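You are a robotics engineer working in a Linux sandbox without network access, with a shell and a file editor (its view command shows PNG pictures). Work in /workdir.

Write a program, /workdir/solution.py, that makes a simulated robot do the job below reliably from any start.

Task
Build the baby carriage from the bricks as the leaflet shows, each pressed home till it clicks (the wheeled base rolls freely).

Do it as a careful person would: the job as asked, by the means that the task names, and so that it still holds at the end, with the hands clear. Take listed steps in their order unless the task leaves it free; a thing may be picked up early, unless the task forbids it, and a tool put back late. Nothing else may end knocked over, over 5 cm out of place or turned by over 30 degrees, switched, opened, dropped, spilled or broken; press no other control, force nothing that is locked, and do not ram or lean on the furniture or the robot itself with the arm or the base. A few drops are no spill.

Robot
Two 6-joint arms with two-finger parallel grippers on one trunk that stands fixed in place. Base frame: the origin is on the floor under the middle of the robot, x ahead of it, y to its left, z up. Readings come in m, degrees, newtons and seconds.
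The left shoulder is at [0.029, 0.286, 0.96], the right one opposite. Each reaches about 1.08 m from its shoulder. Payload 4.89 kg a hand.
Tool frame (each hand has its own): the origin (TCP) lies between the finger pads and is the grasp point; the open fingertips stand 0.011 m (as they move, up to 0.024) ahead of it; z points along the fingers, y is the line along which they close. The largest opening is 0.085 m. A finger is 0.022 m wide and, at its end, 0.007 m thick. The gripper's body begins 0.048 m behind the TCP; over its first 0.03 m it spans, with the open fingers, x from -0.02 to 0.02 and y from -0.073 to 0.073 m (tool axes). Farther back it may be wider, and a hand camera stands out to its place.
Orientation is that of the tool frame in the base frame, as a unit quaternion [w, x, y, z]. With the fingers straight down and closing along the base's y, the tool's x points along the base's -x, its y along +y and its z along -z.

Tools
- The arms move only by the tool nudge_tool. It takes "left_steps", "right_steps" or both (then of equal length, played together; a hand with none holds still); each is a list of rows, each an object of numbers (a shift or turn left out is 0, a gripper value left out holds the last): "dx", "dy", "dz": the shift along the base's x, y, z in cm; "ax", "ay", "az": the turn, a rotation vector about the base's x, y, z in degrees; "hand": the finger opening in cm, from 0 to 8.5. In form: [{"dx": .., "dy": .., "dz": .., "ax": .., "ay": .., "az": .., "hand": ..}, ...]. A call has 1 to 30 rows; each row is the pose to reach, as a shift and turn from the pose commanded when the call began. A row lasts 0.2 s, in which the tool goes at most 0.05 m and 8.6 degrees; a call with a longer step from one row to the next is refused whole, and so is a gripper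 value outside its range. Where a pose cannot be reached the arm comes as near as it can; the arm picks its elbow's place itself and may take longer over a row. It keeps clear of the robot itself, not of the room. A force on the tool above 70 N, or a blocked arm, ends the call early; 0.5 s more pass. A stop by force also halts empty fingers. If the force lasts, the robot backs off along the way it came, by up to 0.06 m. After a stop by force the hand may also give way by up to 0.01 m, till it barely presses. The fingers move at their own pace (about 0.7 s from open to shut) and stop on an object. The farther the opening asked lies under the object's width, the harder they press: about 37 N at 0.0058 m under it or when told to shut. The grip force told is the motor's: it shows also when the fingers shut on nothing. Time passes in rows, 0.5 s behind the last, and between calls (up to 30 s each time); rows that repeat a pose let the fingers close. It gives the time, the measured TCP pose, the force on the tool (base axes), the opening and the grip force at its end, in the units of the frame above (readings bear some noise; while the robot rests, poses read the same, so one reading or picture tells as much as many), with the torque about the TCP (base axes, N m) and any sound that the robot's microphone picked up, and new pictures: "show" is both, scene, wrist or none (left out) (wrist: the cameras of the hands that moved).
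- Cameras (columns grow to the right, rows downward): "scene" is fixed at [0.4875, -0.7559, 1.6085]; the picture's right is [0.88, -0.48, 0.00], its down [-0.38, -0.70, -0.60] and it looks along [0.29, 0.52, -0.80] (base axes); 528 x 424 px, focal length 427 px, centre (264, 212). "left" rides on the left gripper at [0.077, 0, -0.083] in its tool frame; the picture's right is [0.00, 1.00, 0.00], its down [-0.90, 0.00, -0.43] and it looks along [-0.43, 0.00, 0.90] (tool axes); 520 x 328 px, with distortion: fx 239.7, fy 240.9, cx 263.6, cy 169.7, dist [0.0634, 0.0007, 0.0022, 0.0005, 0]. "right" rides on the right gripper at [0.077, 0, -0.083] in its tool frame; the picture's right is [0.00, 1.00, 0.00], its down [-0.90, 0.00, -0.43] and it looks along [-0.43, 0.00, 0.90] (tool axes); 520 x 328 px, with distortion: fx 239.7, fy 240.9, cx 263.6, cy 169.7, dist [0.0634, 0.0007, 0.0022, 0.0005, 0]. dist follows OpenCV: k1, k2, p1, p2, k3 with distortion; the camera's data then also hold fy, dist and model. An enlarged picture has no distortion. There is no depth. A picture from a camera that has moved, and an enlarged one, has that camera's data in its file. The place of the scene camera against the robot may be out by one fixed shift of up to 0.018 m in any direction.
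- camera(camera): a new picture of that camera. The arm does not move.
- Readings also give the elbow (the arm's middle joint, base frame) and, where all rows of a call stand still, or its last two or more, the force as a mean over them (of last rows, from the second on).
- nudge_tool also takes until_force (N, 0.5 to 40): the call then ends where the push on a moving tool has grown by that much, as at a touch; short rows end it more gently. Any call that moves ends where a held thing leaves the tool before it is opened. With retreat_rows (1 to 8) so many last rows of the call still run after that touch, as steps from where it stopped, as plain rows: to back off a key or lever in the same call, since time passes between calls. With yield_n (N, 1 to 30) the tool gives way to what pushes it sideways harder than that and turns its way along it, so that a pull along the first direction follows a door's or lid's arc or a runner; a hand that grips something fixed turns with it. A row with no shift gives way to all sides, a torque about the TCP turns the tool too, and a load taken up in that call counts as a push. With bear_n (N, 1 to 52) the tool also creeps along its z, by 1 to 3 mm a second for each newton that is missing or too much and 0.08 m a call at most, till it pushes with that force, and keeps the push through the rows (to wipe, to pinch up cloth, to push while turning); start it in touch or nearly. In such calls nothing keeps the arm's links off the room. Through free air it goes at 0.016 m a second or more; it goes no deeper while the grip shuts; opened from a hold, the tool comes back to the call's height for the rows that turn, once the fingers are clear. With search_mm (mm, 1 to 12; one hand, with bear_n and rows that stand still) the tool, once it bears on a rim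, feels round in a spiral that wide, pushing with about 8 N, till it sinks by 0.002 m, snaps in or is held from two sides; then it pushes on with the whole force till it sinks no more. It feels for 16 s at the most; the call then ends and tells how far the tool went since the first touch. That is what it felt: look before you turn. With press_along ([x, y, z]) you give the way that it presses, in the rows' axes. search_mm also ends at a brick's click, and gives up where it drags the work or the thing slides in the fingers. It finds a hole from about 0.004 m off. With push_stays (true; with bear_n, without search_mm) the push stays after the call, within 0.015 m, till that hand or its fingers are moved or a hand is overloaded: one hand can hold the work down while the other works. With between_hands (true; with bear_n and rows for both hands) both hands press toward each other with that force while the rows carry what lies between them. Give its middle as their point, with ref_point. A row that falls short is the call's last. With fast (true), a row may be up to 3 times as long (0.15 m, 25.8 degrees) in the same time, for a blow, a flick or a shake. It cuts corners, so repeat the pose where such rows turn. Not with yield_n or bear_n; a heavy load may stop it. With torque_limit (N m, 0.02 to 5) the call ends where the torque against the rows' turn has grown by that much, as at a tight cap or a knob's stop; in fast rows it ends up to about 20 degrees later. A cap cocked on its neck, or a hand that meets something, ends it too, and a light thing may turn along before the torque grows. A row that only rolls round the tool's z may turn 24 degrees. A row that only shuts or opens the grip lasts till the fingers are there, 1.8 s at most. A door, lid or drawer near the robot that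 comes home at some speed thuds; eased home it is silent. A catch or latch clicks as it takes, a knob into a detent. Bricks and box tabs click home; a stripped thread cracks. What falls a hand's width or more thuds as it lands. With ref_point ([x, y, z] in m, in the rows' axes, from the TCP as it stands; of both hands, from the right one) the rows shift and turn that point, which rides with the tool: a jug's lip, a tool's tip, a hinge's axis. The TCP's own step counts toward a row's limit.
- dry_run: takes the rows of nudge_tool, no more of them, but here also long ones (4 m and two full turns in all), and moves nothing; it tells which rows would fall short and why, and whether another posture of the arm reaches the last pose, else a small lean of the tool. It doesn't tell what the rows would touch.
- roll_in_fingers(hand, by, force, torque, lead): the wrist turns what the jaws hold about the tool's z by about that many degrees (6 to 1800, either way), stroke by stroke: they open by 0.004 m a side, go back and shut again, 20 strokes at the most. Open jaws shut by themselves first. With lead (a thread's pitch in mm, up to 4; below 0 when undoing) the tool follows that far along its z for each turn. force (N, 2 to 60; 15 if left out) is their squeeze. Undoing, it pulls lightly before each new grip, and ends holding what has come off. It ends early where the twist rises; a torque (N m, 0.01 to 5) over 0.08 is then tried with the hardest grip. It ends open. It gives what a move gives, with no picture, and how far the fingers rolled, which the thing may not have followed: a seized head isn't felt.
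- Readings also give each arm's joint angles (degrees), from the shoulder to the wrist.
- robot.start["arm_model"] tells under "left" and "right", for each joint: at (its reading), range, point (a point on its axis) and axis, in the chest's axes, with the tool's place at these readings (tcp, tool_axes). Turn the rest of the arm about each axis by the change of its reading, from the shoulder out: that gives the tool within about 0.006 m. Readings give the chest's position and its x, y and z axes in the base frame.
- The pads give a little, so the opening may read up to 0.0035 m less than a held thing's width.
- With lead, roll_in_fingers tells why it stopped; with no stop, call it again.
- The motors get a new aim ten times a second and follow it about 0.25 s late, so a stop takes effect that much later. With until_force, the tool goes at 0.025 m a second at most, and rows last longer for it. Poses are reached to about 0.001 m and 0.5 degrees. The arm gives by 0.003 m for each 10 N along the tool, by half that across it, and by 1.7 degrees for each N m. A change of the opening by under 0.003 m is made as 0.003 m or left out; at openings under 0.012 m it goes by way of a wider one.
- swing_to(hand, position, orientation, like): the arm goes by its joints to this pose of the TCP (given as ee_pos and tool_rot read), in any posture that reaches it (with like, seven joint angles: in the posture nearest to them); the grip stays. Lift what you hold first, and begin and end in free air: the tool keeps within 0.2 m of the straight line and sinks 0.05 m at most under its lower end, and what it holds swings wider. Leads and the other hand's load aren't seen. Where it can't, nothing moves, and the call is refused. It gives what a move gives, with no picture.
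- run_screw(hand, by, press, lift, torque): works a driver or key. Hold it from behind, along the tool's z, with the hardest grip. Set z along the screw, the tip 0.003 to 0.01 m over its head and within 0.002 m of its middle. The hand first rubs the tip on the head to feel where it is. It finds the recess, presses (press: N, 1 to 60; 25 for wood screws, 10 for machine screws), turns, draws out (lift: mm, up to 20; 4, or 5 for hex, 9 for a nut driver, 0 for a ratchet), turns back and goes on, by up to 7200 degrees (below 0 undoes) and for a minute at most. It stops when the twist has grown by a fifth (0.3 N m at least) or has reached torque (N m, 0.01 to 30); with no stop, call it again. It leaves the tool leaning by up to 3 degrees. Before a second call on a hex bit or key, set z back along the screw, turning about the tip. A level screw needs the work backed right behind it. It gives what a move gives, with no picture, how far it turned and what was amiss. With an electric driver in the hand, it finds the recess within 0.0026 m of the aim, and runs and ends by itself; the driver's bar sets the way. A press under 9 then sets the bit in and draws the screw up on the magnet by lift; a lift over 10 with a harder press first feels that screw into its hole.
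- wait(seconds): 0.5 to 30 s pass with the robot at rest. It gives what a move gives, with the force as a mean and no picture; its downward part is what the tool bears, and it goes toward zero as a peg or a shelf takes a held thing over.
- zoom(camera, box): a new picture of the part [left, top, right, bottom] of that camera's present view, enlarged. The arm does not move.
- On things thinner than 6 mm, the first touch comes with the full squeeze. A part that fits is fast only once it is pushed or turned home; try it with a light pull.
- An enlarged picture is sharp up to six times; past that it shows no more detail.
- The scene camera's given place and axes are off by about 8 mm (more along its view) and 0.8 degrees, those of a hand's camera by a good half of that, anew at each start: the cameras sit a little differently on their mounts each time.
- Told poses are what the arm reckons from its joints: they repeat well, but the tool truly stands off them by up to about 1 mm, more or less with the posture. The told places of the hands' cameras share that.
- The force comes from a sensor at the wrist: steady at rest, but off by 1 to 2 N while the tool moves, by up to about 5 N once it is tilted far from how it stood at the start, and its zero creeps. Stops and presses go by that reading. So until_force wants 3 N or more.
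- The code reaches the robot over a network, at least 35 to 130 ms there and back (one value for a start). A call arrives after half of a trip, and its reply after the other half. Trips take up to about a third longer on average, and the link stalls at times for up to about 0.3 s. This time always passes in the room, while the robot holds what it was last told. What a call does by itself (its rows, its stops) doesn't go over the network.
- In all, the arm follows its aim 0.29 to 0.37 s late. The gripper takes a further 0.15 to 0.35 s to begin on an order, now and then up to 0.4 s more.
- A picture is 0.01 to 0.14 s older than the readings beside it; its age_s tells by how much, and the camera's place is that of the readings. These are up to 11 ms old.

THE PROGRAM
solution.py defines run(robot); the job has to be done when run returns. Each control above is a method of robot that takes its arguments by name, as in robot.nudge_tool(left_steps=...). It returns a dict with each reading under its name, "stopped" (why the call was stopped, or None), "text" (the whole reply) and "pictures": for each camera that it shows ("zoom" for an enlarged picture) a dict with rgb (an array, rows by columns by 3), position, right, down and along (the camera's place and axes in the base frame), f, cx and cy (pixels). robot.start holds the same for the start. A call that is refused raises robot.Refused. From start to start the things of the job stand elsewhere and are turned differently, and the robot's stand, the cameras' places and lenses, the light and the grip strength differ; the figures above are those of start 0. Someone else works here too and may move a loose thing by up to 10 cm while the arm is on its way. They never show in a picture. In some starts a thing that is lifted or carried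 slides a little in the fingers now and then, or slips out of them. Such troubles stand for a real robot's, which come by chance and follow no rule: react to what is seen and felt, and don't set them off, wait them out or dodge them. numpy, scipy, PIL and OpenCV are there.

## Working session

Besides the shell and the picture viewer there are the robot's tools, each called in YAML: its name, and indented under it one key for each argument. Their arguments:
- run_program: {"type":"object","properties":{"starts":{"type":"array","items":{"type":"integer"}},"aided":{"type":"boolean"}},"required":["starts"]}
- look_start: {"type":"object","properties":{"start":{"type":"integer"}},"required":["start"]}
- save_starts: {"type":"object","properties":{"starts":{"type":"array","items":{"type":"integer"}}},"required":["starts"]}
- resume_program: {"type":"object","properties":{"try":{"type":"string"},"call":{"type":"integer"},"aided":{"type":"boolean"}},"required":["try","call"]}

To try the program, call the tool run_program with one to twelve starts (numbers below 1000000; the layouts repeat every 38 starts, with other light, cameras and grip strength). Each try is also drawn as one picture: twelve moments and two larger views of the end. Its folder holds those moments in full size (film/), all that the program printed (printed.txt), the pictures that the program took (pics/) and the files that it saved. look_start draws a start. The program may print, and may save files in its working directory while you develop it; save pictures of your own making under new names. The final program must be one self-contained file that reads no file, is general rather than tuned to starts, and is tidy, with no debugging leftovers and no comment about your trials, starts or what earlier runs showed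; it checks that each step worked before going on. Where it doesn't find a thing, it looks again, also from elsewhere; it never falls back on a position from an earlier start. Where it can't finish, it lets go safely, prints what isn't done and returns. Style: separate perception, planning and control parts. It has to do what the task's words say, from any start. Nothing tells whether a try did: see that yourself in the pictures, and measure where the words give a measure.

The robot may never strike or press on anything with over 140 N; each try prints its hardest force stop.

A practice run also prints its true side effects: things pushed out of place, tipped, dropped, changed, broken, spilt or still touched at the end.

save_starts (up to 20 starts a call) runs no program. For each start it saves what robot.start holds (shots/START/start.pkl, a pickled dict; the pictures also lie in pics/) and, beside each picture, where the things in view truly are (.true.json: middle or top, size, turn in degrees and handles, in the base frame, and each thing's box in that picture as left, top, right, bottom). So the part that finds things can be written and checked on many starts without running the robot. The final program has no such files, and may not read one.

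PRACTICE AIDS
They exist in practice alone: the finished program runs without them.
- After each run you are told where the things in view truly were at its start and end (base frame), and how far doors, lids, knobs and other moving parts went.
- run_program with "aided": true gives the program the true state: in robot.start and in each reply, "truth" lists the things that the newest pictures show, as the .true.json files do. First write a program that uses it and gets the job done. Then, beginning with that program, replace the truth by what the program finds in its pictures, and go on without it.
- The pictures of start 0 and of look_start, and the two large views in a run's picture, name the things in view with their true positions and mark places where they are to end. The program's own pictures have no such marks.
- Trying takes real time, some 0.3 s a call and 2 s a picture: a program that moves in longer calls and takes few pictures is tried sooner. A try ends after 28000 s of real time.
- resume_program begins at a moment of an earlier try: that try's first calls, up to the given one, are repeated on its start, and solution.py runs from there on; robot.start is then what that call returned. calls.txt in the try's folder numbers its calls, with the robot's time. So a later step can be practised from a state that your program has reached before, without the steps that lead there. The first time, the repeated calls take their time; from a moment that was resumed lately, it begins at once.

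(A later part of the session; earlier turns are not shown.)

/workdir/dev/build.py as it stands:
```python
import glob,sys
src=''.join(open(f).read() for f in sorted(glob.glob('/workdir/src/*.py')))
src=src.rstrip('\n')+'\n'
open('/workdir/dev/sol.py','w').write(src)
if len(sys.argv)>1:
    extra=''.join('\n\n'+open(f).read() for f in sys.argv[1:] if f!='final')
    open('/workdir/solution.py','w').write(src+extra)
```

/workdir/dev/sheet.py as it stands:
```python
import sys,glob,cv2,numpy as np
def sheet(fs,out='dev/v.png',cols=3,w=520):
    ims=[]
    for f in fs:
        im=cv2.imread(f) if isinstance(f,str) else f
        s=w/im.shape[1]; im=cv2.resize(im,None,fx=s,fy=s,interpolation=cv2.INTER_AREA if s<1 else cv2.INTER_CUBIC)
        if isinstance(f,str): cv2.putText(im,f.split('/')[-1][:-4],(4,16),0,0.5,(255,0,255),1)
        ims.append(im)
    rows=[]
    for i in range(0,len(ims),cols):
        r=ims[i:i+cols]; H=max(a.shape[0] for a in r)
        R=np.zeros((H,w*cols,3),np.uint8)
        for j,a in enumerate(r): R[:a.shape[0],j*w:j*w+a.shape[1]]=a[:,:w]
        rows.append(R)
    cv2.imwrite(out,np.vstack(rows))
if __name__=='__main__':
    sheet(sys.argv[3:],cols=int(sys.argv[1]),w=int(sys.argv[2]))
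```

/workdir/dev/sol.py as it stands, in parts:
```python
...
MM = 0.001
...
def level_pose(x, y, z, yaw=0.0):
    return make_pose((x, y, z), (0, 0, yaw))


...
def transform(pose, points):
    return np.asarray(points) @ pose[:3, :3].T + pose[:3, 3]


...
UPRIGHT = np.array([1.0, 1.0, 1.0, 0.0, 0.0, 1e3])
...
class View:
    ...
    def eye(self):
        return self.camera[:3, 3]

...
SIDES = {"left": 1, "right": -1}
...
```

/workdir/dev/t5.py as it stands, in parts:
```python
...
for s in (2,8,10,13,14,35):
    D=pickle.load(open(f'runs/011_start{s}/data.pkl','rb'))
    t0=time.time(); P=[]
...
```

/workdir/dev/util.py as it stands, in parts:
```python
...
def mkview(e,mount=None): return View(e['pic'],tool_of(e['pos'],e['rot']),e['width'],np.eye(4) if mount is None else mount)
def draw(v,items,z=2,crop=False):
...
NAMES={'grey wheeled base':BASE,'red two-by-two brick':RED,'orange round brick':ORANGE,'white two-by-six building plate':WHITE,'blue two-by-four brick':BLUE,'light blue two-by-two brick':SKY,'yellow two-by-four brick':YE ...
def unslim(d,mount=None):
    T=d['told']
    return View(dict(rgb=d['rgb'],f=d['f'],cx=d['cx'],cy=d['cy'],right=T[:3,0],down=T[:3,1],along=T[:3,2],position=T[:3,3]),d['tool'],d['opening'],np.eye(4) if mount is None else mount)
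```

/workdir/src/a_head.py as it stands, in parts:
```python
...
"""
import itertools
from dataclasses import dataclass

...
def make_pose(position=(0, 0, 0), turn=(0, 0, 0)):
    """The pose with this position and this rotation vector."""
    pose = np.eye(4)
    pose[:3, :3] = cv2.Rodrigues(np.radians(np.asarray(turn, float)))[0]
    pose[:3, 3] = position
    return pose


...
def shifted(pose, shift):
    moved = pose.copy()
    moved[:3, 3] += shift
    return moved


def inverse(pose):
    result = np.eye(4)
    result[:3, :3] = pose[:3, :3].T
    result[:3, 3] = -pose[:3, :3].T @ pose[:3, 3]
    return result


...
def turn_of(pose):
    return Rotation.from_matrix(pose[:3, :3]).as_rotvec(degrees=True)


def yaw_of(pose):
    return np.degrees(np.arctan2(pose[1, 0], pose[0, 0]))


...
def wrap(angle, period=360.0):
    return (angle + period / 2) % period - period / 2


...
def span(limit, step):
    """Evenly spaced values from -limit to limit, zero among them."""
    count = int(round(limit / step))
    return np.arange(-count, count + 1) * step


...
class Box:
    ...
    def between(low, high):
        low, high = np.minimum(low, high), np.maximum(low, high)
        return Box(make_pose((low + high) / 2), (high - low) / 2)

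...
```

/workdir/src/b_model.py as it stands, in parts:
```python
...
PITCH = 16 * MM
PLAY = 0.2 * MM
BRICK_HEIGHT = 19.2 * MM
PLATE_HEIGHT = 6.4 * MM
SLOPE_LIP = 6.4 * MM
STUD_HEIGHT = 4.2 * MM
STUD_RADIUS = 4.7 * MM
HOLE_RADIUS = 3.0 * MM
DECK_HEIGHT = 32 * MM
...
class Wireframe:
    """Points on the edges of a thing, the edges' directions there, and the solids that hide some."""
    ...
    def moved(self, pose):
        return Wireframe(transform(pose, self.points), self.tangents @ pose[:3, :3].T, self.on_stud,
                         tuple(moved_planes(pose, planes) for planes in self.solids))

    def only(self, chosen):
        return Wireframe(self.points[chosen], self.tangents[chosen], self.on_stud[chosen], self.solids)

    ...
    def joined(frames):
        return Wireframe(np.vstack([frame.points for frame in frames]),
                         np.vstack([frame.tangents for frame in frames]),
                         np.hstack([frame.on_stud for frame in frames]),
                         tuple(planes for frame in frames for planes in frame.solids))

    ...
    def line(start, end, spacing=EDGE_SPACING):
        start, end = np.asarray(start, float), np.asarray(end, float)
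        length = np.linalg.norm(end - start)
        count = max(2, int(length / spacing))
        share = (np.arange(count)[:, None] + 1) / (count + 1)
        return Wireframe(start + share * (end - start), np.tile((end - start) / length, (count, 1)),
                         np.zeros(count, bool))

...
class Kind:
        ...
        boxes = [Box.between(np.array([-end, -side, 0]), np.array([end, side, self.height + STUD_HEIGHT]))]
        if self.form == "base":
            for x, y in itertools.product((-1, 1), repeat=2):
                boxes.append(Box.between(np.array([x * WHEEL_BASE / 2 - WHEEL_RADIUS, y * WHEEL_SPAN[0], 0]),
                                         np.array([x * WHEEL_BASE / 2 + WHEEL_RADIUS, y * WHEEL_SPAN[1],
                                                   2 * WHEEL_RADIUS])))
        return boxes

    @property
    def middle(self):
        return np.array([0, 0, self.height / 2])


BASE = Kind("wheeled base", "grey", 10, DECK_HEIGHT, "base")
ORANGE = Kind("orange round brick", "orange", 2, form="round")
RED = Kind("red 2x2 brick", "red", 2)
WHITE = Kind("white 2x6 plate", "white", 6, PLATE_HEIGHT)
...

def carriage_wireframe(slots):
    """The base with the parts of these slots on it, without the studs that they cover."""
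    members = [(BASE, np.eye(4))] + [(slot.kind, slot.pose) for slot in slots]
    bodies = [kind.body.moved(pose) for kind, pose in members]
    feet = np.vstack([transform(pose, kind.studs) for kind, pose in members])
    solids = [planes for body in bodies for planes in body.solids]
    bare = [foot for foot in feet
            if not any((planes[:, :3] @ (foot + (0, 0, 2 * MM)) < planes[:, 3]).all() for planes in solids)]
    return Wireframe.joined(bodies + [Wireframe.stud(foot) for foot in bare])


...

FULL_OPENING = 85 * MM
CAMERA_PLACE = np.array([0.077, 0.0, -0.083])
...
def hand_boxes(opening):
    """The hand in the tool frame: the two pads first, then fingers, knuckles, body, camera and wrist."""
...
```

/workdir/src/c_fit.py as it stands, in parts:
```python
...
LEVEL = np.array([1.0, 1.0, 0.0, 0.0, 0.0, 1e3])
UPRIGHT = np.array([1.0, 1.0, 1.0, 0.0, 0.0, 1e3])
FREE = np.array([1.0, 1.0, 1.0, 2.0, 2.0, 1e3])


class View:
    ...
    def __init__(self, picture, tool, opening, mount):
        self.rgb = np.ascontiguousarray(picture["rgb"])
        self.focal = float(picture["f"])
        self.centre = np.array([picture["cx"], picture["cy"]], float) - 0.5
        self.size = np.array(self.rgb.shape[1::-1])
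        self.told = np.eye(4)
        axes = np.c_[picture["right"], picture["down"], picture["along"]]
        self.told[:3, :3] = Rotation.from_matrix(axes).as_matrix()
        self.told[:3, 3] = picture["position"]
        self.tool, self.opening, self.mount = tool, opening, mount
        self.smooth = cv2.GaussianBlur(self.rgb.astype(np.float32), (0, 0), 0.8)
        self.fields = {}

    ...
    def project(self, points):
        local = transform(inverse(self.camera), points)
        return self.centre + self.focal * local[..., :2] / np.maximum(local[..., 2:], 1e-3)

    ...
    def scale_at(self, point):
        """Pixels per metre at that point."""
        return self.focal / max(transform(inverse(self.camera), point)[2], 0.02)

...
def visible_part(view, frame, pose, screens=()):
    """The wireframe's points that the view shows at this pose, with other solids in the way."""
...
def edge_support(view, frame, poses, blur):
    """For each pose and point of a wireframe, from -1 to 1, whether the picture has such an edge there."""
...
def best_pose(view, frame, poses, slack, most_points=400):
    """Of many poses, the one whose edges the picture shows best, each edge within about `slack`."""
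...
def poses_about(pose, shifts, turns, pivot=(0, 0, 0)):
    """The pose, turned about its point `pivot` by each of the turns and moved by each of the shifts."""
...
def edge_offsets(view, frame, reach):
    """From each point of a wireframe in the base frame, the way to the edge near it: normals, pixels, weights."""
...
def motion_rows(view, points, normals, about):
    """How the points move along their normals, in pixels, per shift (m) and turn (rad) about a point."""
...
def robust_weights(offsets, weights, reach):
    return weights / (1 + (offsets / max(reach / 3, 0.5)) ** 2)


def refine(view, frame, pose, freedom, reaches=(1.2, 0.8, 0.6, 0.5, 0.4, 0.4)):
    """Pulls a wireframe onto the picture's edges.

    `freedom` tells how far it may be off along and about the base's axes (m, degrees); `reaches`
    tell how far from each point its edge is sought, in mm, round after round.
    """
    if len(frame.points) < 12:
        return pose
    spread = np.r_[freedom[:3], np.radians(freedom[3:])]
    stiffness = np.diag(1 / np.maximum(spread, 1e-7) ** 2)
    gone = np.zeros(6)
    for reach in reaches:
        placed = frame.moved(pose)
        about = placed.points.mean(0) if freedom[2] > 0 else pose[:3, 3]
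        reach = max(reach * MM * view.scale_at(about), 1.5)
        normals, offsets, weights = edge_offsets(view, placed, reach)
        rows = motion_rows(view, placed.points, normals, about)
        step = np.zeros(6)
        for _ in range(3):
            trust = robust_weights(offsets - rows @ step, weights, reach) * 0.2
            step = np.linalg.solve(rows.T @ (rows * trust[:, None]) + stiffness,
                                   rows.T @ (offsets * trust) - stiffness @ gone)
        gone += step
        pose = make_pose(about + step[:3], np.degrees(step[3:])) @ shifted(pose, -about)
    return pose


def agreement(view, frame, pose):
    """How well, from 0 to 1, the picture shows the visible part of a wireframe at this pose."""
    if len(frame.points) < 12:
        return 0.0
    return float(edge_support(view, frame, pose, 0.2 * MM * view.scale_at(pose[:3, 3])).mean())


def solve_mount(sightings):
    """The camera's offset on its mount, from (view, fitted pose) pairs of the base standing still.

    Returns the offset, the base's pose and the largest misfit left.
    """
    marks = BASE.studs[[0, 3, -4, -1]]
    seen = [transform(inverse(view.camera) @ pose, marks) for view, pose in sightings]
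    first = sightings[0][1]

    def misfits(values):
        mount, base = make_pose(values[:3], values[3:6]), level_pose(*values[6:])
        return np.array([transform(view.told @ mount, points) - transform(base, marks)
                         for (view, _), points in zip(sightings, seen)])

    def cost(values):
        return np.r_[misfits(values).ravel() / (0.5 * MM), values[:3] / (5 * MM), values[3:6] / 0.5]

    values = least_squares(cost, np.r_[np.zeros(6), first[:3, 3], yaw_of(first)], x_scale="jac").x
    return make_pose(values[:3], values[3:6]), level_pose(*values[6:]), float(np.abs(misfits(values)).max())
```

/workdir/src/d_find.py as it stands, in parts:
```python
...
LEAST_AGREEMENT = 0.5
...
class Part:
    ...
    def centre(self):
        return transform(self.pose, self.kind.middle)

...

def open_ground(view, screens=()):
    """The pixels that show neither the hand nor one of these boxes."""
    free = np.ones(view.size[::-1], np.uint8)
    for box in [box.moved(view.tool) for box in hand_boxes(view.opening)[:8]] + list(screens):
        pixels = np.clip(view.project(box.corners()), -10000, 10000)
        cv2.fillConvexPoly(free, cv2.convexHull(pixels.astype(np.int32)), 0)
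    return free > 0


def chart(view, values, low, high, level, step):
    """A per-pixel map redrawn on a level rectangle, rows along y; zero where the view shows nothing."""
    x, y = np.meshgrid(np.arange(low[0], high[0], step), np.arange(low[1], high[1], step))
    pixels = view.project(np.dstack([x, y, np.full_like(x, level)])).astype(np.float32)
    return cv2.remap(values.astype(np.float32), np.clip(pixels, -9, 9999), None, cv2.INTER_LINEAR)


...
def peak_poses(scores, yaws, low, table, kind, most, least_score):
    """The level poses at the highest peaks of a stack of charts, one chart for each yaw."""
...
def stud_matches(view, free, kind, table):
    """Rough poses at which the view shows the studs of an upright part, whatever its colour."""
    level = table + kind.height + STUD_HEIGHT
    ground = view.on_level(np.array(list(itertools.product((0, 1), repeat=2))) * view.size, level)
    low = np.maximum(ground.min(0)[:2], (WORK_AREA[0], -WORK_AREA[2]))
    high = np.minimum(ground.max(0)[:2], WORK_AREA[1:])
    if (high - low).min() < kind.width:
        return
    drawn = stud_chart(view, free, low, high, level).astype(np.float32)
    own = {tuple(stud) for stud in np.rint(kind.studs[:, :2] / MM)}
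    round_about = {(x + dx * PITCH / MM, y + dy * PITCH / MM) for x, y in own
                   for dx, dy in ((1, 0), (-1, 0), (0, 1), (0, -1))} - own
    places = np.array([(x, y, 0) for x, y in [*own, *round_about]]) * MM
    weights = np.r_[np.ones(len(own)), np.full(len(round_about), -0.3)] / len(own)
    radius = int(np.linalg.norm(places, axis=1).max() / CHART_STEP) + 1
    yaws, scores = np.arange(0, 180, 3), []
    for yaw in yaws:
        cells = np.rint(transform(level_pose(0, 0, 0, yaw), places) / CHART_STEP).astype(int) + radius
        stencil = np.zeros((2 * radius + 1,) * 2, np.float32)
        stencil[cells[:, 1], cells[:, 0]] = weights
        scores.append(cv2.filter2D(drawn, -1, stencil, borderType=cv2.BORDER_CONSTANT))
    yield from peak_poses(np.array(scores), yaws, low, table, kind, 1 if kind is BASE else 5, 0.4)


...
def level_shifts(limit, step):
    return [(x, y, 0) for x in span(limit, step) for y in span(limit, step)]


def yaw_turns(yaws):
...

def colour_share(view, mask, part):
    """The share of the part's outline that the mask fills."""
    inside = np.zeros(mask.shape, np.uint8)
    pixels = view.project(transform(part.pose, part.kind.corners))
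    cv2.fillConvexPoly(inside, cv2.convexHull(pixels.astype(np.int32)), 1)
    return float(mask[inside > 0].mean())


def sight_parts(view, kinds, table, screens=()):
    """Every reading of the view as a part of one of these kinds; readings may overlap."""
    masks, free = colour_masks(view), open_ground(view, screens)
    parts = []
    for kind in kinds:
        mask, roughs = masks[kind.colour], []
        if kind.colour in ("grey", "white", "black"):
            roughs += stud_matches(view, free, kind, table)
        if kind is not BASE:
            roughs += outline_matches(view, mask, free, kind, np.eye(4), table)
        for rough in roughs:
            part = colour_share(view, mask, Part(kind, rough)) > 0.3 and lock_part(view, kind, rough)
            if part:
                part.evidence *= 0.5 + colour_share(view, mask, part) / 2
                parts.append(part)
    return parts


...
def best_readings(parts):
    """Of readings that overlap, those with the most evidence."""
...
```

View /workdir/dev/v.png

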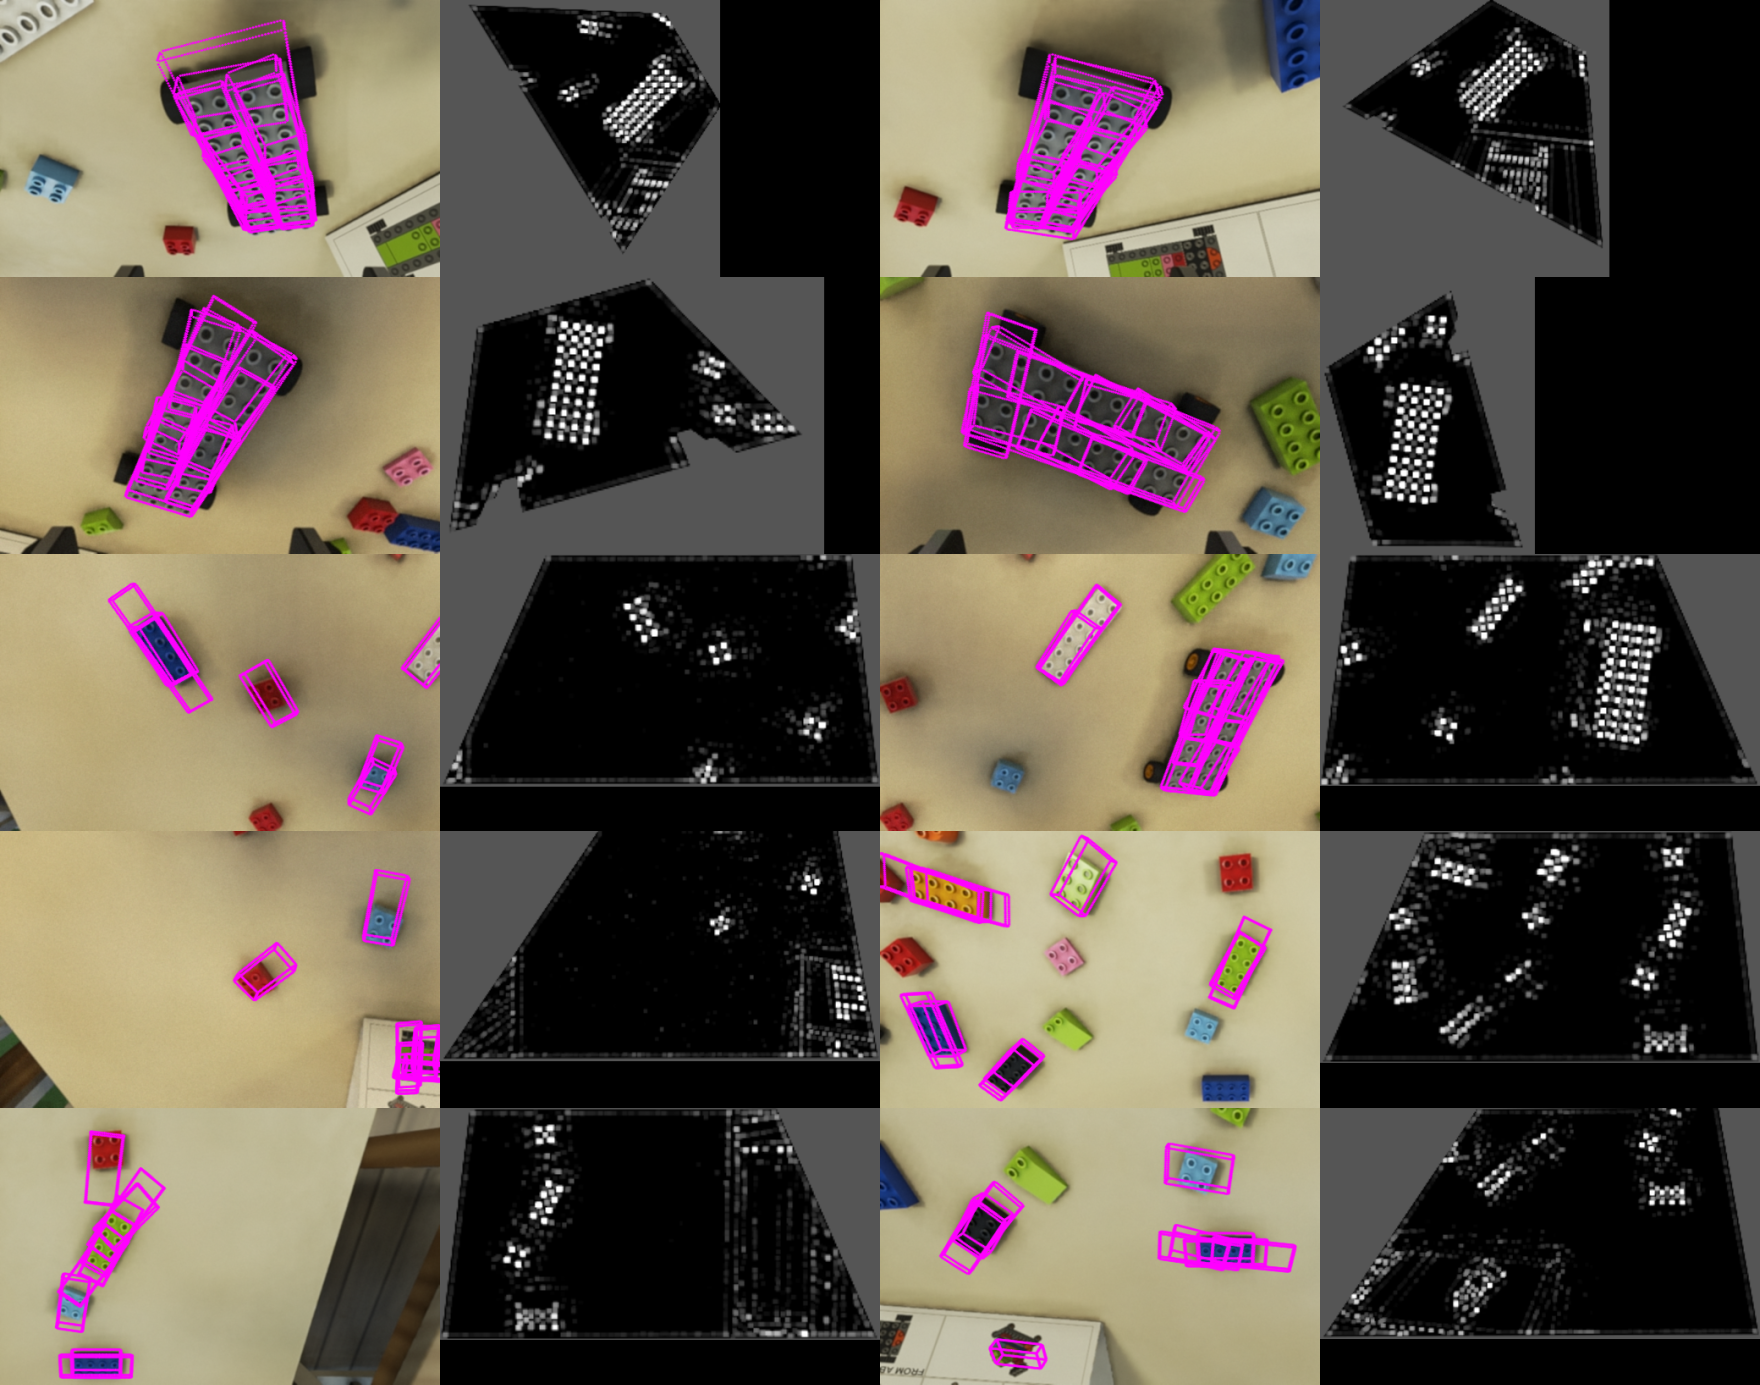

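```bash
cd /workdir && python3 - <<'E'
s=open('/workdir/src/d_find.py').read()
s=s.replace('''    yield from peak_poses(np.array(scores), yaws, low, table, kind, 1 if kind is BASE else 5, 0.4)
''','''    for pose in peak_poses(np.array(scores), yaws, low, table, kind, 1 if kind is BASE else 4, 0.4):
        yield from (pose @ level_pose(columns * PITCH, 0, 0) for columns in (0, -1, 1))
''')
open('/workdir/src/d_find.py','w').write(s)
E
python3 dev/build.py; cat > dev/t9.py <<'E'
from util import *
res={}
for s in (2,8,10,13,14,35):
    D=pickle.load(open(f'runs/011_start{s}/data.pkl','rb'))
    for e in D['data']:
        k=NAMES.get(e['tag']) or (BASE if e['tag']=='calib' else None)
        if k is None or k.form in('round',): continue
        v=mkview(e); P=best_readings(sight_parts(v,[k],0.74))
        if not P: continue
        p=min(P,key=lambda p:np.linalg.norm(v.project(p.centre)-[260,164])).pose
        fr=visible_part(v,k.wireframe,p); p=refine(v,fr,p,UPRIGHT)
        if agreement(v,fr,p)<0.7: continue
        pl=fr.moved(p); reach=max(0.6*MM*v.scale_at(p[:3,3]),1.5)
        n,o,w=edge_offsets(v,pl,reach); rows=motion_rows(v,pl.points,n,p[:3,3])
        q=fr.points; near=k.studs[np.linalg.norm(q[:,None,:2]-k.studs[None,:,:2],axis=2).argmin(1)]
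        rad=(q-near)*(1,1,0); r=np.linalg.norm(rad,axis=1); rad/=r[:,None]
        outer=fr.on_stud&(r>4*MM); hole=fr.on_stud&~outer; body=~fr.on_stud
        side=np.c_[np.sign(q[:,0])*(np.abs(q[:,0])>k.length/2-1e-6),np.sign(q[:,1])*(np.abs(q[:,1])>k.width/2-1e-6),0*r]*body[:,None]
        low=body&(q[:,2]<q[body,2].min()+1e-6)&(q[:,2]<k.height-1e-4)
        lip=body&(np.abs(q[:,2]-SLOPE_LIP)<1e-6)&(k.form=='slope')
        Z=np.array([0,0,1.])
        disp=[rad*outer[:,None],rad*hole[:,None],Z*fr.on_stud[:,None],side,-Z*low[:,None],Z*lip[:,None]]
        cols=np.array([((d@p[:3,:3].T)*rows[:,:3]).sum(1) for d in disp]).T
        A=np.c_[rows[:,[0,1,2,5]],cols]*MM; A[:,3]*=100
        x=np.zeros(A.shape[1])
        for _ in range(4):
            t=robust_weights(o-A@x,w,reach); x=np.linalg.solve(A.T@(A*t[:,None])+np.eye(len(x))*0.05,A.T@(o*t))
        res.setdefault(k.name,[]).append(x[[2,4,5,6,7,8,9]])
print('dz outer hole studh side bottom lip')
for k,v in res.items(): print('%-22s'%k,len(v),np.median(v,0).round(2),np.std(v,0).round(2))
E
time python3 dev/t9.py
```

```text
dz outer hole studh side bottom lip
wheeled base           53 [ 0.15 -0.1  -0.19  0.01 -0.11  0.11  0.  ] [0.33 0.05 0.08 0.31 0.13 1.72 0.  ]
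red 2x2 brick          24 [ 1.73 -0.07 -0.12  0.02 -0.19 -0.39  0.  ] [0.42 0.02 0.03 0.2  0.04 0.36 0.  ]
green 2x3 brick        6 [ 1.36 -0.08 -0.09 -0.1  -0.18 -0.31  0.  ] [0.47 0.01 0.04 0.16 0.06 0.27 0.  ]
pink 2x2 plate         6 [ 1.43 -0.08 -0.09 -0.1  -0.14 -0.42  0.  ] [0.36 0.01 0.02 0.14 0.03 0.62 0.  ]
blue 2x4 brick         12 [ 0.86 -0.07 -0.12  0.09 -0.17 -0.39  0.  ] [0.24 0.02 0.04 0.16 0.04 0.37 0.  ]
light blue 2x2 brick   12 [ 1.19 -0.07 -0.11 -0.07 -0.12 -0.4   0.  ] [0.32 0.03 0.04 0.11 0.04 0.31 0.  ]
green 2x4 brick        6 [ 0.92 -0.08 -0.08 -0.12 -0.15 -0.74  0.  ] [0.43 0.02 0.02 0.19 0.05 0.63 0.  ]
green 2x2 slope        6 [ 1.51 -0.04 -0.11  0.06 -0.12 -0.47  1.04] [0.38 0.02 0.06 0.19 0.05 0.61 0.66]
white 2x6 plate        6 [ 0.26 -0.06 -0.14  0.07 -0.07 -0.    0.  ] [0.17 0.02 0.03 0.17 0.04 0.08 0.  ]
yellow 2x4 brick       5 [ 0.56 -0.07 -0.13  0.03 -0.13 -0.68  0.  ] [0.37 0.01 0.05 0.15 0.04 0.33 0.  ]
real	0m42.401s
user	0m41.850s
sys	0m0.315s
```

```bash
cd /workdir && sed -i 's/^PLAY = 0.2 \* MM/PLAY = 0.5 * MM/; s/^SLOPE_LIP = 6.4/SLOPE_LIP = 7.2/; s/^STUD_RADIUS = 4.7 /STUD_RADIUS = 4.62 /; s/^HOLE_RADIUS = 3.0 /HOLE_RADIUS = 2.9 /' src/b_model.py && python3 dev/build.py && cat > dev/t10.py <<'E'
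from util import *
M=pickle.load(open('dev/mounts.pkl','rb'))
for s,off,c in ((3,(640,0),[(657,328),(1077,282),(655,19),(1043,12)]),(9,(0,804),[(137,1198),(564,1103),(111,842),(503,823)])):
    D=pickle.load(open(f'runs/013_start{s}/data.pkl','rb')); v=unslim(D['data'][-1][2],M[s]['left'])
    px=v.size-1-(np.array(c)-off)*520/640
    def pts(x):
        X,Y,yaw,W,H,lean=x; up=np.array([np.sin(np.radians(lean)),0,np.cos(np.radians(lean))])*H
        return transform(level_pose(X,Y,0.742,yaw),[(0,W/2,0),(0,-W/2,0),up+(0,W/2,0),up+(0,-W/2,0)])
    r=least_squares(lambda x:(v.project(pts(x))-px).ravel(),[1.05,0,0,.4,.29,30],x_scale='jac'); print(r.x,r.fun)
E
python3 dev/t10.py; python3 - <<'E'
import sys; sys.path.insert(0,'/workdir/dev')
from util import *
ims=[]
for s in (0,4,5,9):
    D=pickle.load(open(f'/workdir/runs/013_start{s}/data.pkl','rb'))
    S=[e for e in D['data'] if e[1]=='survey']
    ims+=[np.ascontiguousarray(S[i][2]['rgb'][...,::-1]) for i in (5,4,11,10)]
sheet(ims,'/workdir/dev/v.png',cols=4,w=440)
E
```

```text
[ 1.047  0.1    8.349  0.421  0.298 27.902] [ 1.386 -0.924  1.475  0.911 -1.656 -0.915 -1.439  1.187]
[ 1.005 -0.019 14.144  0.424  0.301 29.836] [ 0.667 -0.118  0.108  0.07  -0.83  -0.962 -0.029  1.261]
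```

View /workdir/dev/v.png

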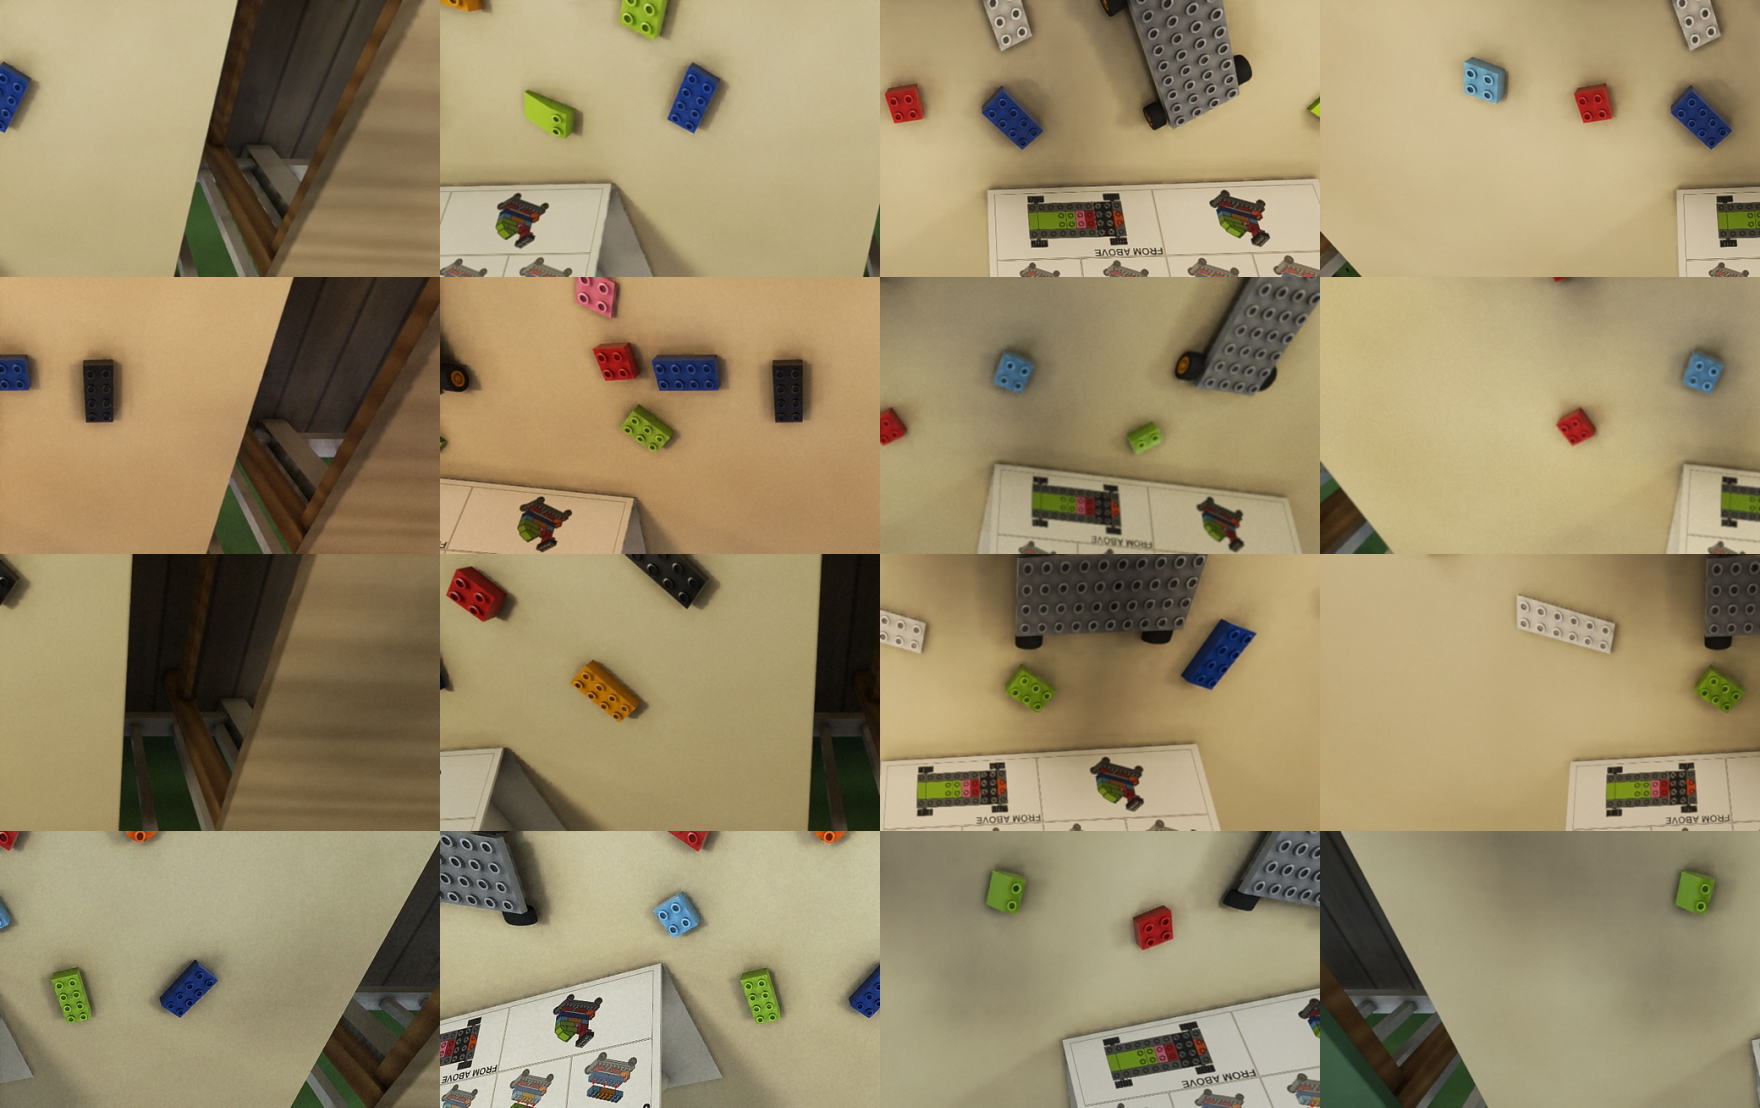

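```bash
cd /workdir && python3 - <<'E'
s=open('/workdir/src/c_fit.py').read()
old=s[s.index("def refine("):s.index("    gone = np.zeros(6)")]
new='''def refine(view, frame, pose, freedom, reaches=(1.2, 0.8, 0.6, 0.5, 0.4, 0.4), axes=np.eye(3)):
    """Pulls a wireframe onto the picture's edges.

    `freedom` tells how far it may be off along and about the axes (m, degrees); `reaches` tell how
    far from each point its edge is sought, in mm, round after round.
    """
    if len(frame.points) < 12:
        return pose
    spread = np.r_[freedom[:3], np.radians(freedom[3:])]
    both = np.kron(np.eye(2), axes)
    stiffness = both @ np.diag(1 / np.maximum(spread, 1e-6) ** 2) @ both.T
'''
s=s.replace(old,new)
old=s[s.index("def solve_mount"):]
new='''def solve_mount(sightings, table=None):
    """The camera's offset on its mount, from (view, fitted pose) pairs of the base standing still.

    Returns the offset, the base's pose and the misfit of each pair.  `table` is the table's height, if felt.
    """
    marks = BASE.studs[[0, 3, -4, -1]]
    seen = [transform(inverse(view.camera) @ pose, marks) for view, pose in sightings]
    first = sightings[0][1]

    def misfits(values):
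        mount, base = make_pose(values[:3], values[3:6]), level_pose(*values[6:])
        return np.array([transform(view.told @ mount, points) - transform(base, marks)
                         for (view, _), points in zip(sightings, seen)])

    def cost(values):
        return np.r_[misfits(values).ravel() / (0.5 * MM), values[:3] / (5 * MM), values[3:6] / 0.5,
                     0 if table is None else (values[8] - table) / (0.1 * MM)]

    values = least_squares(cost, np.r_[np.zeros(6), first[:3, 3], yaw_of(first)], x_scale="jac").x
    return make_pose(values[:3], values[3:6]), level_pose(*values[6:]), np.abs(misfits(values)).max((1, 2))
'''
s=s.replace(old,new)
s=s.replace("""        self.tool, self.opening, self.mount = tool, opening, mount
""","""        self.tool, self.opening, self.mount = tool, opening, mount
""")
open('/workdir/src/c_fit.py','w').write(s)

s=open('/workdir/src/d_find.py').read()
old=s[s.index("def open_ground"):s.index("def chart(")]
new='''def outline_mask(view, corners):
    """The pixels within the outline of a convex thing."""
    inside = np.zeros(view.size[::-1], np.uint8)
    pixels = np.clip(view.project(corners), -10000, 10000)
    return cv2.fillConvexPoly(inside, cv2.convexHull(pixels.astype(np.int32)), 1) > 0


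def open_ground(view, screens=()):
    """The pixels that show neither the hand nor one of these convex things, each given by its corners."""
    hand = [box.moved(view.tool).corners() for box in hand_boxes(view.opening)[:8]]
    return ~np.any([outline_mask(view, corners) for corners in hand + list(screens)], 0)


'''
s=s.replace(old,new)
old=s[s.index("def colour_share"):s.index("def sight_parts")]
new='''def colour_share(view, mask, part):
    """The share of the part's outline that the mask fills."""
    inside = outline_mask(view, part.corners)
    return (mask & inside).sum() / max(inside.sum(), 1)


'''
s=s.replace(old,new)
s=s.replace('''    @property
    def boxes(self):
        return [box.moved(self.pose) for box in self.kind.boxes]
''','''    @property
    def corners(self):
        return transform(self.pose, self.kind.corners)

    @property
    def boxes(self):
        return [box.moved(self.pose) for box in self.kind.boxes]
''')
s+='''

def settled(view, part, table):
    """The part, moved along the line of sight till it rests on the table."""
    sight = part.centre - view.eye
    lowest = transform(part.pose, part.kind.body.points)[:, 2].min() if part.kind is not BASE else part.pose[2, 3]
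    return Part(part.kind, shifted(part.pose, sight * (table - lowest) / sight[2]), part.evidence)


def find_leaflet(views, table):
    """The pose of the leaflet's foot, from its outline and its printed frame, or None."""
    def best(poses, frame, slack):
        scores = sum(np.hstack([edge_support(view, frame, poses[first:first + 5000], slack * view.scale_at(poses[0, :3, 3]))
                                .sum(1) for first in range(0, len(poses), 5000)]) for view in views)
        return poses[scores.argmax()], scores.max() / len(frame.points)

    outline = leaflet_wireframe()
    foot = outline.only(np.abs(outline.tangents[:, 1]) > 0.9).only(slice(None, None, 3))
    shifts = [(x, y, 0) for x in span(0.16, 4 * MM) for y in span(0.36, 0.09)]
    pose, _ = best(poses_about(level_pose(1.02, 0, table), shifts, yaw_turns(span(36, 1.5))), foot, 2 * MM)
    shifts = [x * pose[:3, 0] + y * pose[:3, 1] for x in span(21 * MM, 3 * MM) for y in span(0.18, 3 * MM)]
    pose, _ = best(poses_about(pose, shifts, yaw_turns(span(2, 1))), outline, 2 * MM)
    pose, score = best(poses_about(pose, level_shifts(12 * MM, 1.5 * MM), yaw_turns(span(1, 0.5))), outline, 1 * MM)
    return pose if score > 0.25 else None


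def find_held(view, kind, expected):
    """The pose of the part between the fingers, which may have slid from where it is expected, or None."""
    axes = view.tool[:3, :3]
    frame = visible_part(view, kind.wireframe, expected)
    shifts = [axes @ (x, 0, z) for x in span(10 * MM, 1 * MM) for z in span(8 * MM, 1 * MM)]
    pivot = transform(inverse(expected) @ view.tool, (0, 0, 12 * MM))
    pose = best_pose(view, frame, poses_about(expected, shifts, np.outer(span(18, 3), axes[:, 1]), pivot), 1 * MM, 250)
    for _ in range(2):
        frame = visible_part(view, kind.wireframe, pose)
        pose = refine(view, frame, pose, GRIPPED, axes=axes)
    return pose if agreement(view, frame, pose) > LEAST_AGREEMENT else None


def find_carriage(view, built, expected, screens=(), slack=6 * MM):
    """The pose of the base with these slots filled, near where it is expected, or None."""
    whole = carriage_wireframe(tuple(built))
    frame = visible_part(view, whole, expected, screens)
    if len(frame.points) < 100:
        return None
    poses = poses_about(expected, level_shifts(slack, 1 * MM), yaw_turns(span(4, 1)))
    pose = refine(view, frame, best_pose(view, frame, poses, 1 * MM), LEVEL)
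    frame = visible_part(view, whole, pose, screens)
    pose = refine(view, frame, pose, FREE)
    return pose if agreement(view, frame, pose) > LEAST_AGREEMENT else None
'''
open('/workdir/src/d_find.py','w').write(s)

s=open('/workdir/src/c_fit.py').read()
s=s.replace("FREE = np.array([1.0, 1.0, 1.0, 2.0, 2.0, 1e3])","FREE = np.array([1.0, 1.0, 1.0, 2.0, 2.0, 1e3])\nGRIPPED = np.array([1.0, 1.0, 1.0, 0.5, 1e3, 2.0])")
open('/workdir/src/c_fit.py','w').write(s)

s=open('/workdir/src/b_model.py').read()
s=s.replace("def carriage_wireframe(slots):","@functools.cache\ndef carriage_wireframe(slots):")
s=s.replace("FULL_OPENING = 85 * MM",'''# The leaflet is a card on a wedge.  Its frame is at the middle of its foot, with x pointing behind it.
CARD_WIDTH, CARD_HEIGHT, CARD_MARGIN = 0.42, 0.297, 8.4 * MM
CARD = make_pose((0, 0, 2 * MM), (0, 30, 0))
LEAFLET_BOX = Box.between(np.array([0, -CARD_WIDTH / 2, -0.01]),
                          np.array([0.14, CARD_WIDTH / 2, CARD_HEIGHT])).moved(CARD)
LEAFLET_CORNERS = np.array([(x, y, z) for y in (-CARD_WIDTH / 2, CARD_WIDTH / 2)
                            for x, z in ((0, 0), (0.15, 0), (0.15, 0.26))])


def leaflet_wireframe():
    """The foot and the lower sides of the card and of the frame printed on it."""
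    lines = []
    for margin in (0, CARD_MARGIN):
        side = CARD_WIDTH / 2 - margin
        corners = [(0, -side, CARD_HEIGHT / 2), (0, -side, margin), (0, side, margin), (0, side, CARD_HEIGHT / 2)]
        lines += [Wireframe.line(start, end, 8 * MM) for start, end in zip(corners, corners[1:])]
    return Wireframe.joined(lines).moved(CARD)


FULL_OPENING = 85 * MM''')
open('/workdir/src/b_model.py','w').write(s)
s=open('/workdir/src/a_head.py').read()
s=s.replace("import itertools\n","import functools\nimport itertools\n")
open('/workdir/src/a_head.py','w').write(s)
E
python3 dev/build.py; cat > dev/t7.py <<'E'
from util import *
out={}; ims=[]; scenes={}
for s in map(int,sys.argv[1:]):
    D=pickle.load(open(f'runs/013_start{s}/data.pkl','rb'))
    b=[t for t in D['truth'] if 'base' in t['name']][0]
    M={}
    for h in SIDES:
        S=[]; ag=[]
        for hh,tag,d in D['data']:
            if hh==h and tag=='calib':
                v=unslim(d); P=best_readings(sight_parts(v,[BASE],0.74))
                if not P: continue
                p=P[0].pose
                if abs(wrap(yaw_of(p)-b['yaw']))>90: p=p@level_pose(0,0,0,180)
                fr=visible_part(v,BASE.wireframe,p); p=refine(v,fr,p,FREE); S.append((v,p)); ag.append(agreement(v,fr,p))
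        M[h],B,mis=solve_mount(S)
        print(s,h,np.round(ag,2),'M',M[h][:3,3]*1000,turn_of(M[h]),'B',(B[:3,3]-[*b['centre'][:2],0.74])*1000,'mis',(mis*1000).round(1))
    out[s]=M
    t0=time.time()
    V=[unslim(d,M[h]) for h,tag,d in D['data'] if tag=='survey']
    L=find_leaflet([V[i] for i in (4,5,10,11)],0.74); print('leaflet',L[:3,3],yaw_of(L),'%.1fs'%(time.time()-t0))
    ims+=[draw(V[i],[(leaflet_wireframe(),L)],1) for i in (4,11)]
    screens=[transform(L,LEAFLET_CORNERS),Part(BASE,B).corners]
    P=[p for v in V for p in sight_parts(v,list(NAMES.values())[1:],0.74,screens)]
    R=best_readings(P)
    print(s,len(P),len(R),'%.1fs'%(time.time()-t0),'z',np.median([p.pose[2,3] for p in R]).round(4),np.std([p.pose[2,3] for p in R]).round(4))
    used=set()
    for p in R:
        T=[t for t in D['truth'] if np.linalg.norm(np.array(t['centre'][:2])-p.centre[:2])<0.025]
        ok=T and NAMES[T[0]['name']] is p.kind
        if T: used.add(id(T[0]))
        if not ok or abs(wrap(yaw_of(p.pose)-T[0]['yaw'],p.kind.symmetry))>3: print('  ',p.kind.name,p.pose[:3,3],'%.0f'%yaw_of(p.pose),'ev %.0f'%p.evidence,T and (T[0]['name'],T[0]['yaw']))
    print('   missed',[(t['name'],t['centre']) for t in D['truth'] if id(t) not in used and t is not b])
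    scenes[s]=dict(M=M,L=L,B=B,parts=[(p.kind.name,p.pose) for p in R])
pickle.dump(scenes,open(f'dev/scenes{sys.argv[1]}.pkl','wb'))
sheet(ims,f'dev/v{sys.argv[1]}.png',cols=4,w=440)
E
(OMP_NUM_THREADS=1 python3 dev/t7.py 0 3 4 5 > /tmp/a.txt 2>&1 & OMP_NUM_THREADS=1 python3 dev/t7.py 6 7 9 11 > /tmp/b.txt 2>&1; wait); cat /tmp/a.txt /tmp/b.txt; python3 dev/sheet.py 1 1600 dev/v0.png dev/v6.png
```

```text
0 left [0.79 0.91 0.84 0.83 0.81] M [ 2.935 -4.246 -6.794] [-0.279  0.067 -0.304] B [-0.806 -0.232 -1.046] mis [0.9 0.2 0.3 0.4 0.4]
0 right [0.85 0.89 0.87 0.9  0.81] M [ 0.87  -1.305  6.215] [-0.315  0.213 -0.025] B [-0.452  0.082 -3.003] mis [0.7 0.5 0.2 0.4 0.4]
leaflet [ 1.021 -0.109  0.74 ] 1.5000000000000002 1.5s
0 92 19 20.5s z 0.7357 0.0019
   black 2x4 brick [0.719 0.333 0.736] 39 ev 132 []
   green 2x3 slope [0.923 0.064 0.736] -114 ev 101 []
   missed []
3 left [0.81 0.87 0.83 0.86 0.86] M [ 3.877 -0.366 -3.339] [-0.11  -0.304 -0.301] B [ 0.499  0.829 -0.243] mis [0.3 0.2 0.2 0.2 0.1]
3 right [0.84 0.89 0.88 0.89 0.8 ] M [ 0.574 -0.403  6.041] [-0.345 -0.06   0.006] B [-0.161 -0.069 -1.074] mis [0.3 0.1 0.3 0.2 0.3]
leaflet [1.041 0.099 0.74 ] 8.5 1.3s
3 99 19 20.8s z 0.7383 0.0102
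   black 2x4 brick [0.721 0.128 0.738] 90 ev 166 []
   green 2x3 slope [0.631 0.475 0.74 ] -8 ev 112 []
   green 2x3 slope [1.133 0.721 0.783] 50 ev 20 []
   missed []
4 left [0.83 0.87 0.83 0.85 0.8 ] M [ 0.55  -1.267 -1.804] [-0.121 -0.137 -0.299] B [ 2.075  0.612 -1.653] mis [0.5 0.4 0.8 0.3 0.3]
4 right [0.81 0.76 0.8  0.86 0.75] M [4.242 0.869 0.361] [-0.196 -0.093 -0.113] B [ 0.927 -0.372 -2.276] mis [0.2 0.4 0.4 0.4 0.3]
leaflet [ 1.053 -0.1    0.74 ] -8.0 1.4s
4 65 19 18.8s z 0.7349 0.0045
   black 2x4 brick [0.93  0.329 0.737] 2 ev 121 []
   green 2x3 slope [ 0.638 -0.19   0.739] 96 ev 94 []
   missed [('light blue two-by-two brick', [0.908, -0.291, 0.752])]
5 left [0.78 0.79 0.78 0.82 0.84] M [ 0.041 -0.755 -1.469] [ 0.37  -0.036 -0.057] B [ 1.275 -0.745 -0.423] mis [0.1 0.1 0.1 0.2 0.3]
5 right [0.74 0.86 0.89 0.82 0.71] M [-4.046 -1.024 -0.115] [-0.435  0.002  0.004] B [ 0.525 -0.676 -0.149] mis [0.6 0.3 0.1 0.4 0.2]
leaflet [ 1.042 -0.258  0.74 ] 3.0000000000000004 1.3s
5 81 18 19.3s z 0.7369 0.0021
   black 2x4 brick [0.831 0.218 0.737] 47 ev 104 []
   green 2x3 slope [ 0.634 -0.161  0.739] -49 ev 98 []
   missed []
6 left [0.68 0.68 0.68 0.65 0.8 ] M [-0.552 -8.183  0.467] [-0.631  3.58  -2.246] B [ -2.596  17.568 -14.386] mis [0.8 0.7 0.7 3.6 2.2]
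6 right [0.85 0.83 0.85 0.87 0.77] M [ 0.514 -2.164  6.311] [-0.592  0.015  0.031] B [-0.251  0.532 -0.527] mis [0.3 0.2 0.3 0.2 0.4]
leaflet [ 1.056 -0.063  0.74 ] -5.000000000000001 1.5s
6 92 24 19.9s z 0.725 0.0134
   light blue 2x2 brick [0.875 0.312 0.728] 71 ev 124 ('light blue two-by-two brick', 157.0)
   black 2x4 brick [0.959 0.059 0.71 ] 136 ev 121 []
   black 2x4 brick [0.94  0.048 0.737] 132 ev 116 []
   green 2x3 slope [0.895 0.145 0.721] 41 ev 103 []
   red 2x2 brick [ 0.811 -0.023  0.704] 33 ev 98 ('red two-by-two brick', -61.0)
   red 2x2 brick [ 0.735 -0.021  0.703] 40 ev 88 ('red two-by-two brick', -143.0)
   pink 2x2 plate [0.803 0.165 0.711] 123 ev 65 []
   black 2x4 brick [ 0.934 -0.239  0.748] 135 ev 61 []
   green 2x3 slope [0.798 0.355 0.742] 156 ev 59 ('light green two-by-four brick', -25.0)
   missed []
7 left [0.78 0.82 0.88 0.89 0.82] M [-1.697 -6.427  0.516] [-0.277 -0.099  0.04 ] B [-0.206 -0.486 -0.329] mis [0.1 0.5 0.1 0.3 0.2]
7 right [0.88 0.85 0.86 0.87 0.82] M [ 2.323  1.472 10.045] [-0.424 -0.045 -0.086] B [-0.201 -0.542 -0.214] mis [0.2 0.4 0.2 0.3 0.5]
leaflet [ 1.02 -0.06  0.74] -11.000000000000002 1.4s
7 96 17 23.3s z 0.7382 0.0022
   black 2x4 brick [0.911 0.26  0.739] 36 ev 162 []
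   green 2x3 slope [0.754 0.228 0.735] 81 ev 117 []
   missed []
9 left [0.81 0.82 0.83 0.89 0.83] M [ 4.588 -0.363 -4.899] [-0.272  0.246 -0.137] B [-0.34  -0.3   -1.311] mis [0.3 0.4 0.2 0.2 0.6]
9 right [0.84 0.87 0.85 0.86 0.78] M [-2.526 -5.638 -6.702] [-0.091 -0.133  0.035] B [-0.44   0.178 -0.834] mis [0.6 0.3 0.2 0.3 0.7]
leaflet [ 1.005 -0.022  0.74 ] 13.999999999999996 1.3s
9 92 19 21.1s z 0.7377 0.0039
   black 2x4 brick [0.756 0.455 0.738] 161 ev 154 []
   green 2x3 slope [0.654 0.187 0.737] -151 ev 86 []
   black 2x4 brick [ 0.849 -0.069  0.753] 171 ev 50 []
   missed []
11 left [0.82 0.84 0.88 0.92 0.81] M [ 0.834 -0.922 -0.312] [ 0.097 -0.117 -0.028] B [ 1.314 -0.079 -0.782] mis [0.4 0.3 0.2 0.2 0.2]
11 right [0.86 0.82 0.84 0.87 0.8 ] M [-0.317 -0.002 -1.515] [ 0.133 -0.301  0.251] B [ 0.948  0.235 -1.349] mis [0.4 0.2 0.2 0.2 0.3]
leaflet [0.981 0.109 0.74 ] 2.500000000000001 1.4s
11 77 17 20.7s z 0.7381 0.0013
   black 2x4 brick [0.665 0.466 0.738] 13 ev 151 []
   green 2x3 slope [0.648 0.103 0.739] 53 ev 110 []
   missed []
```

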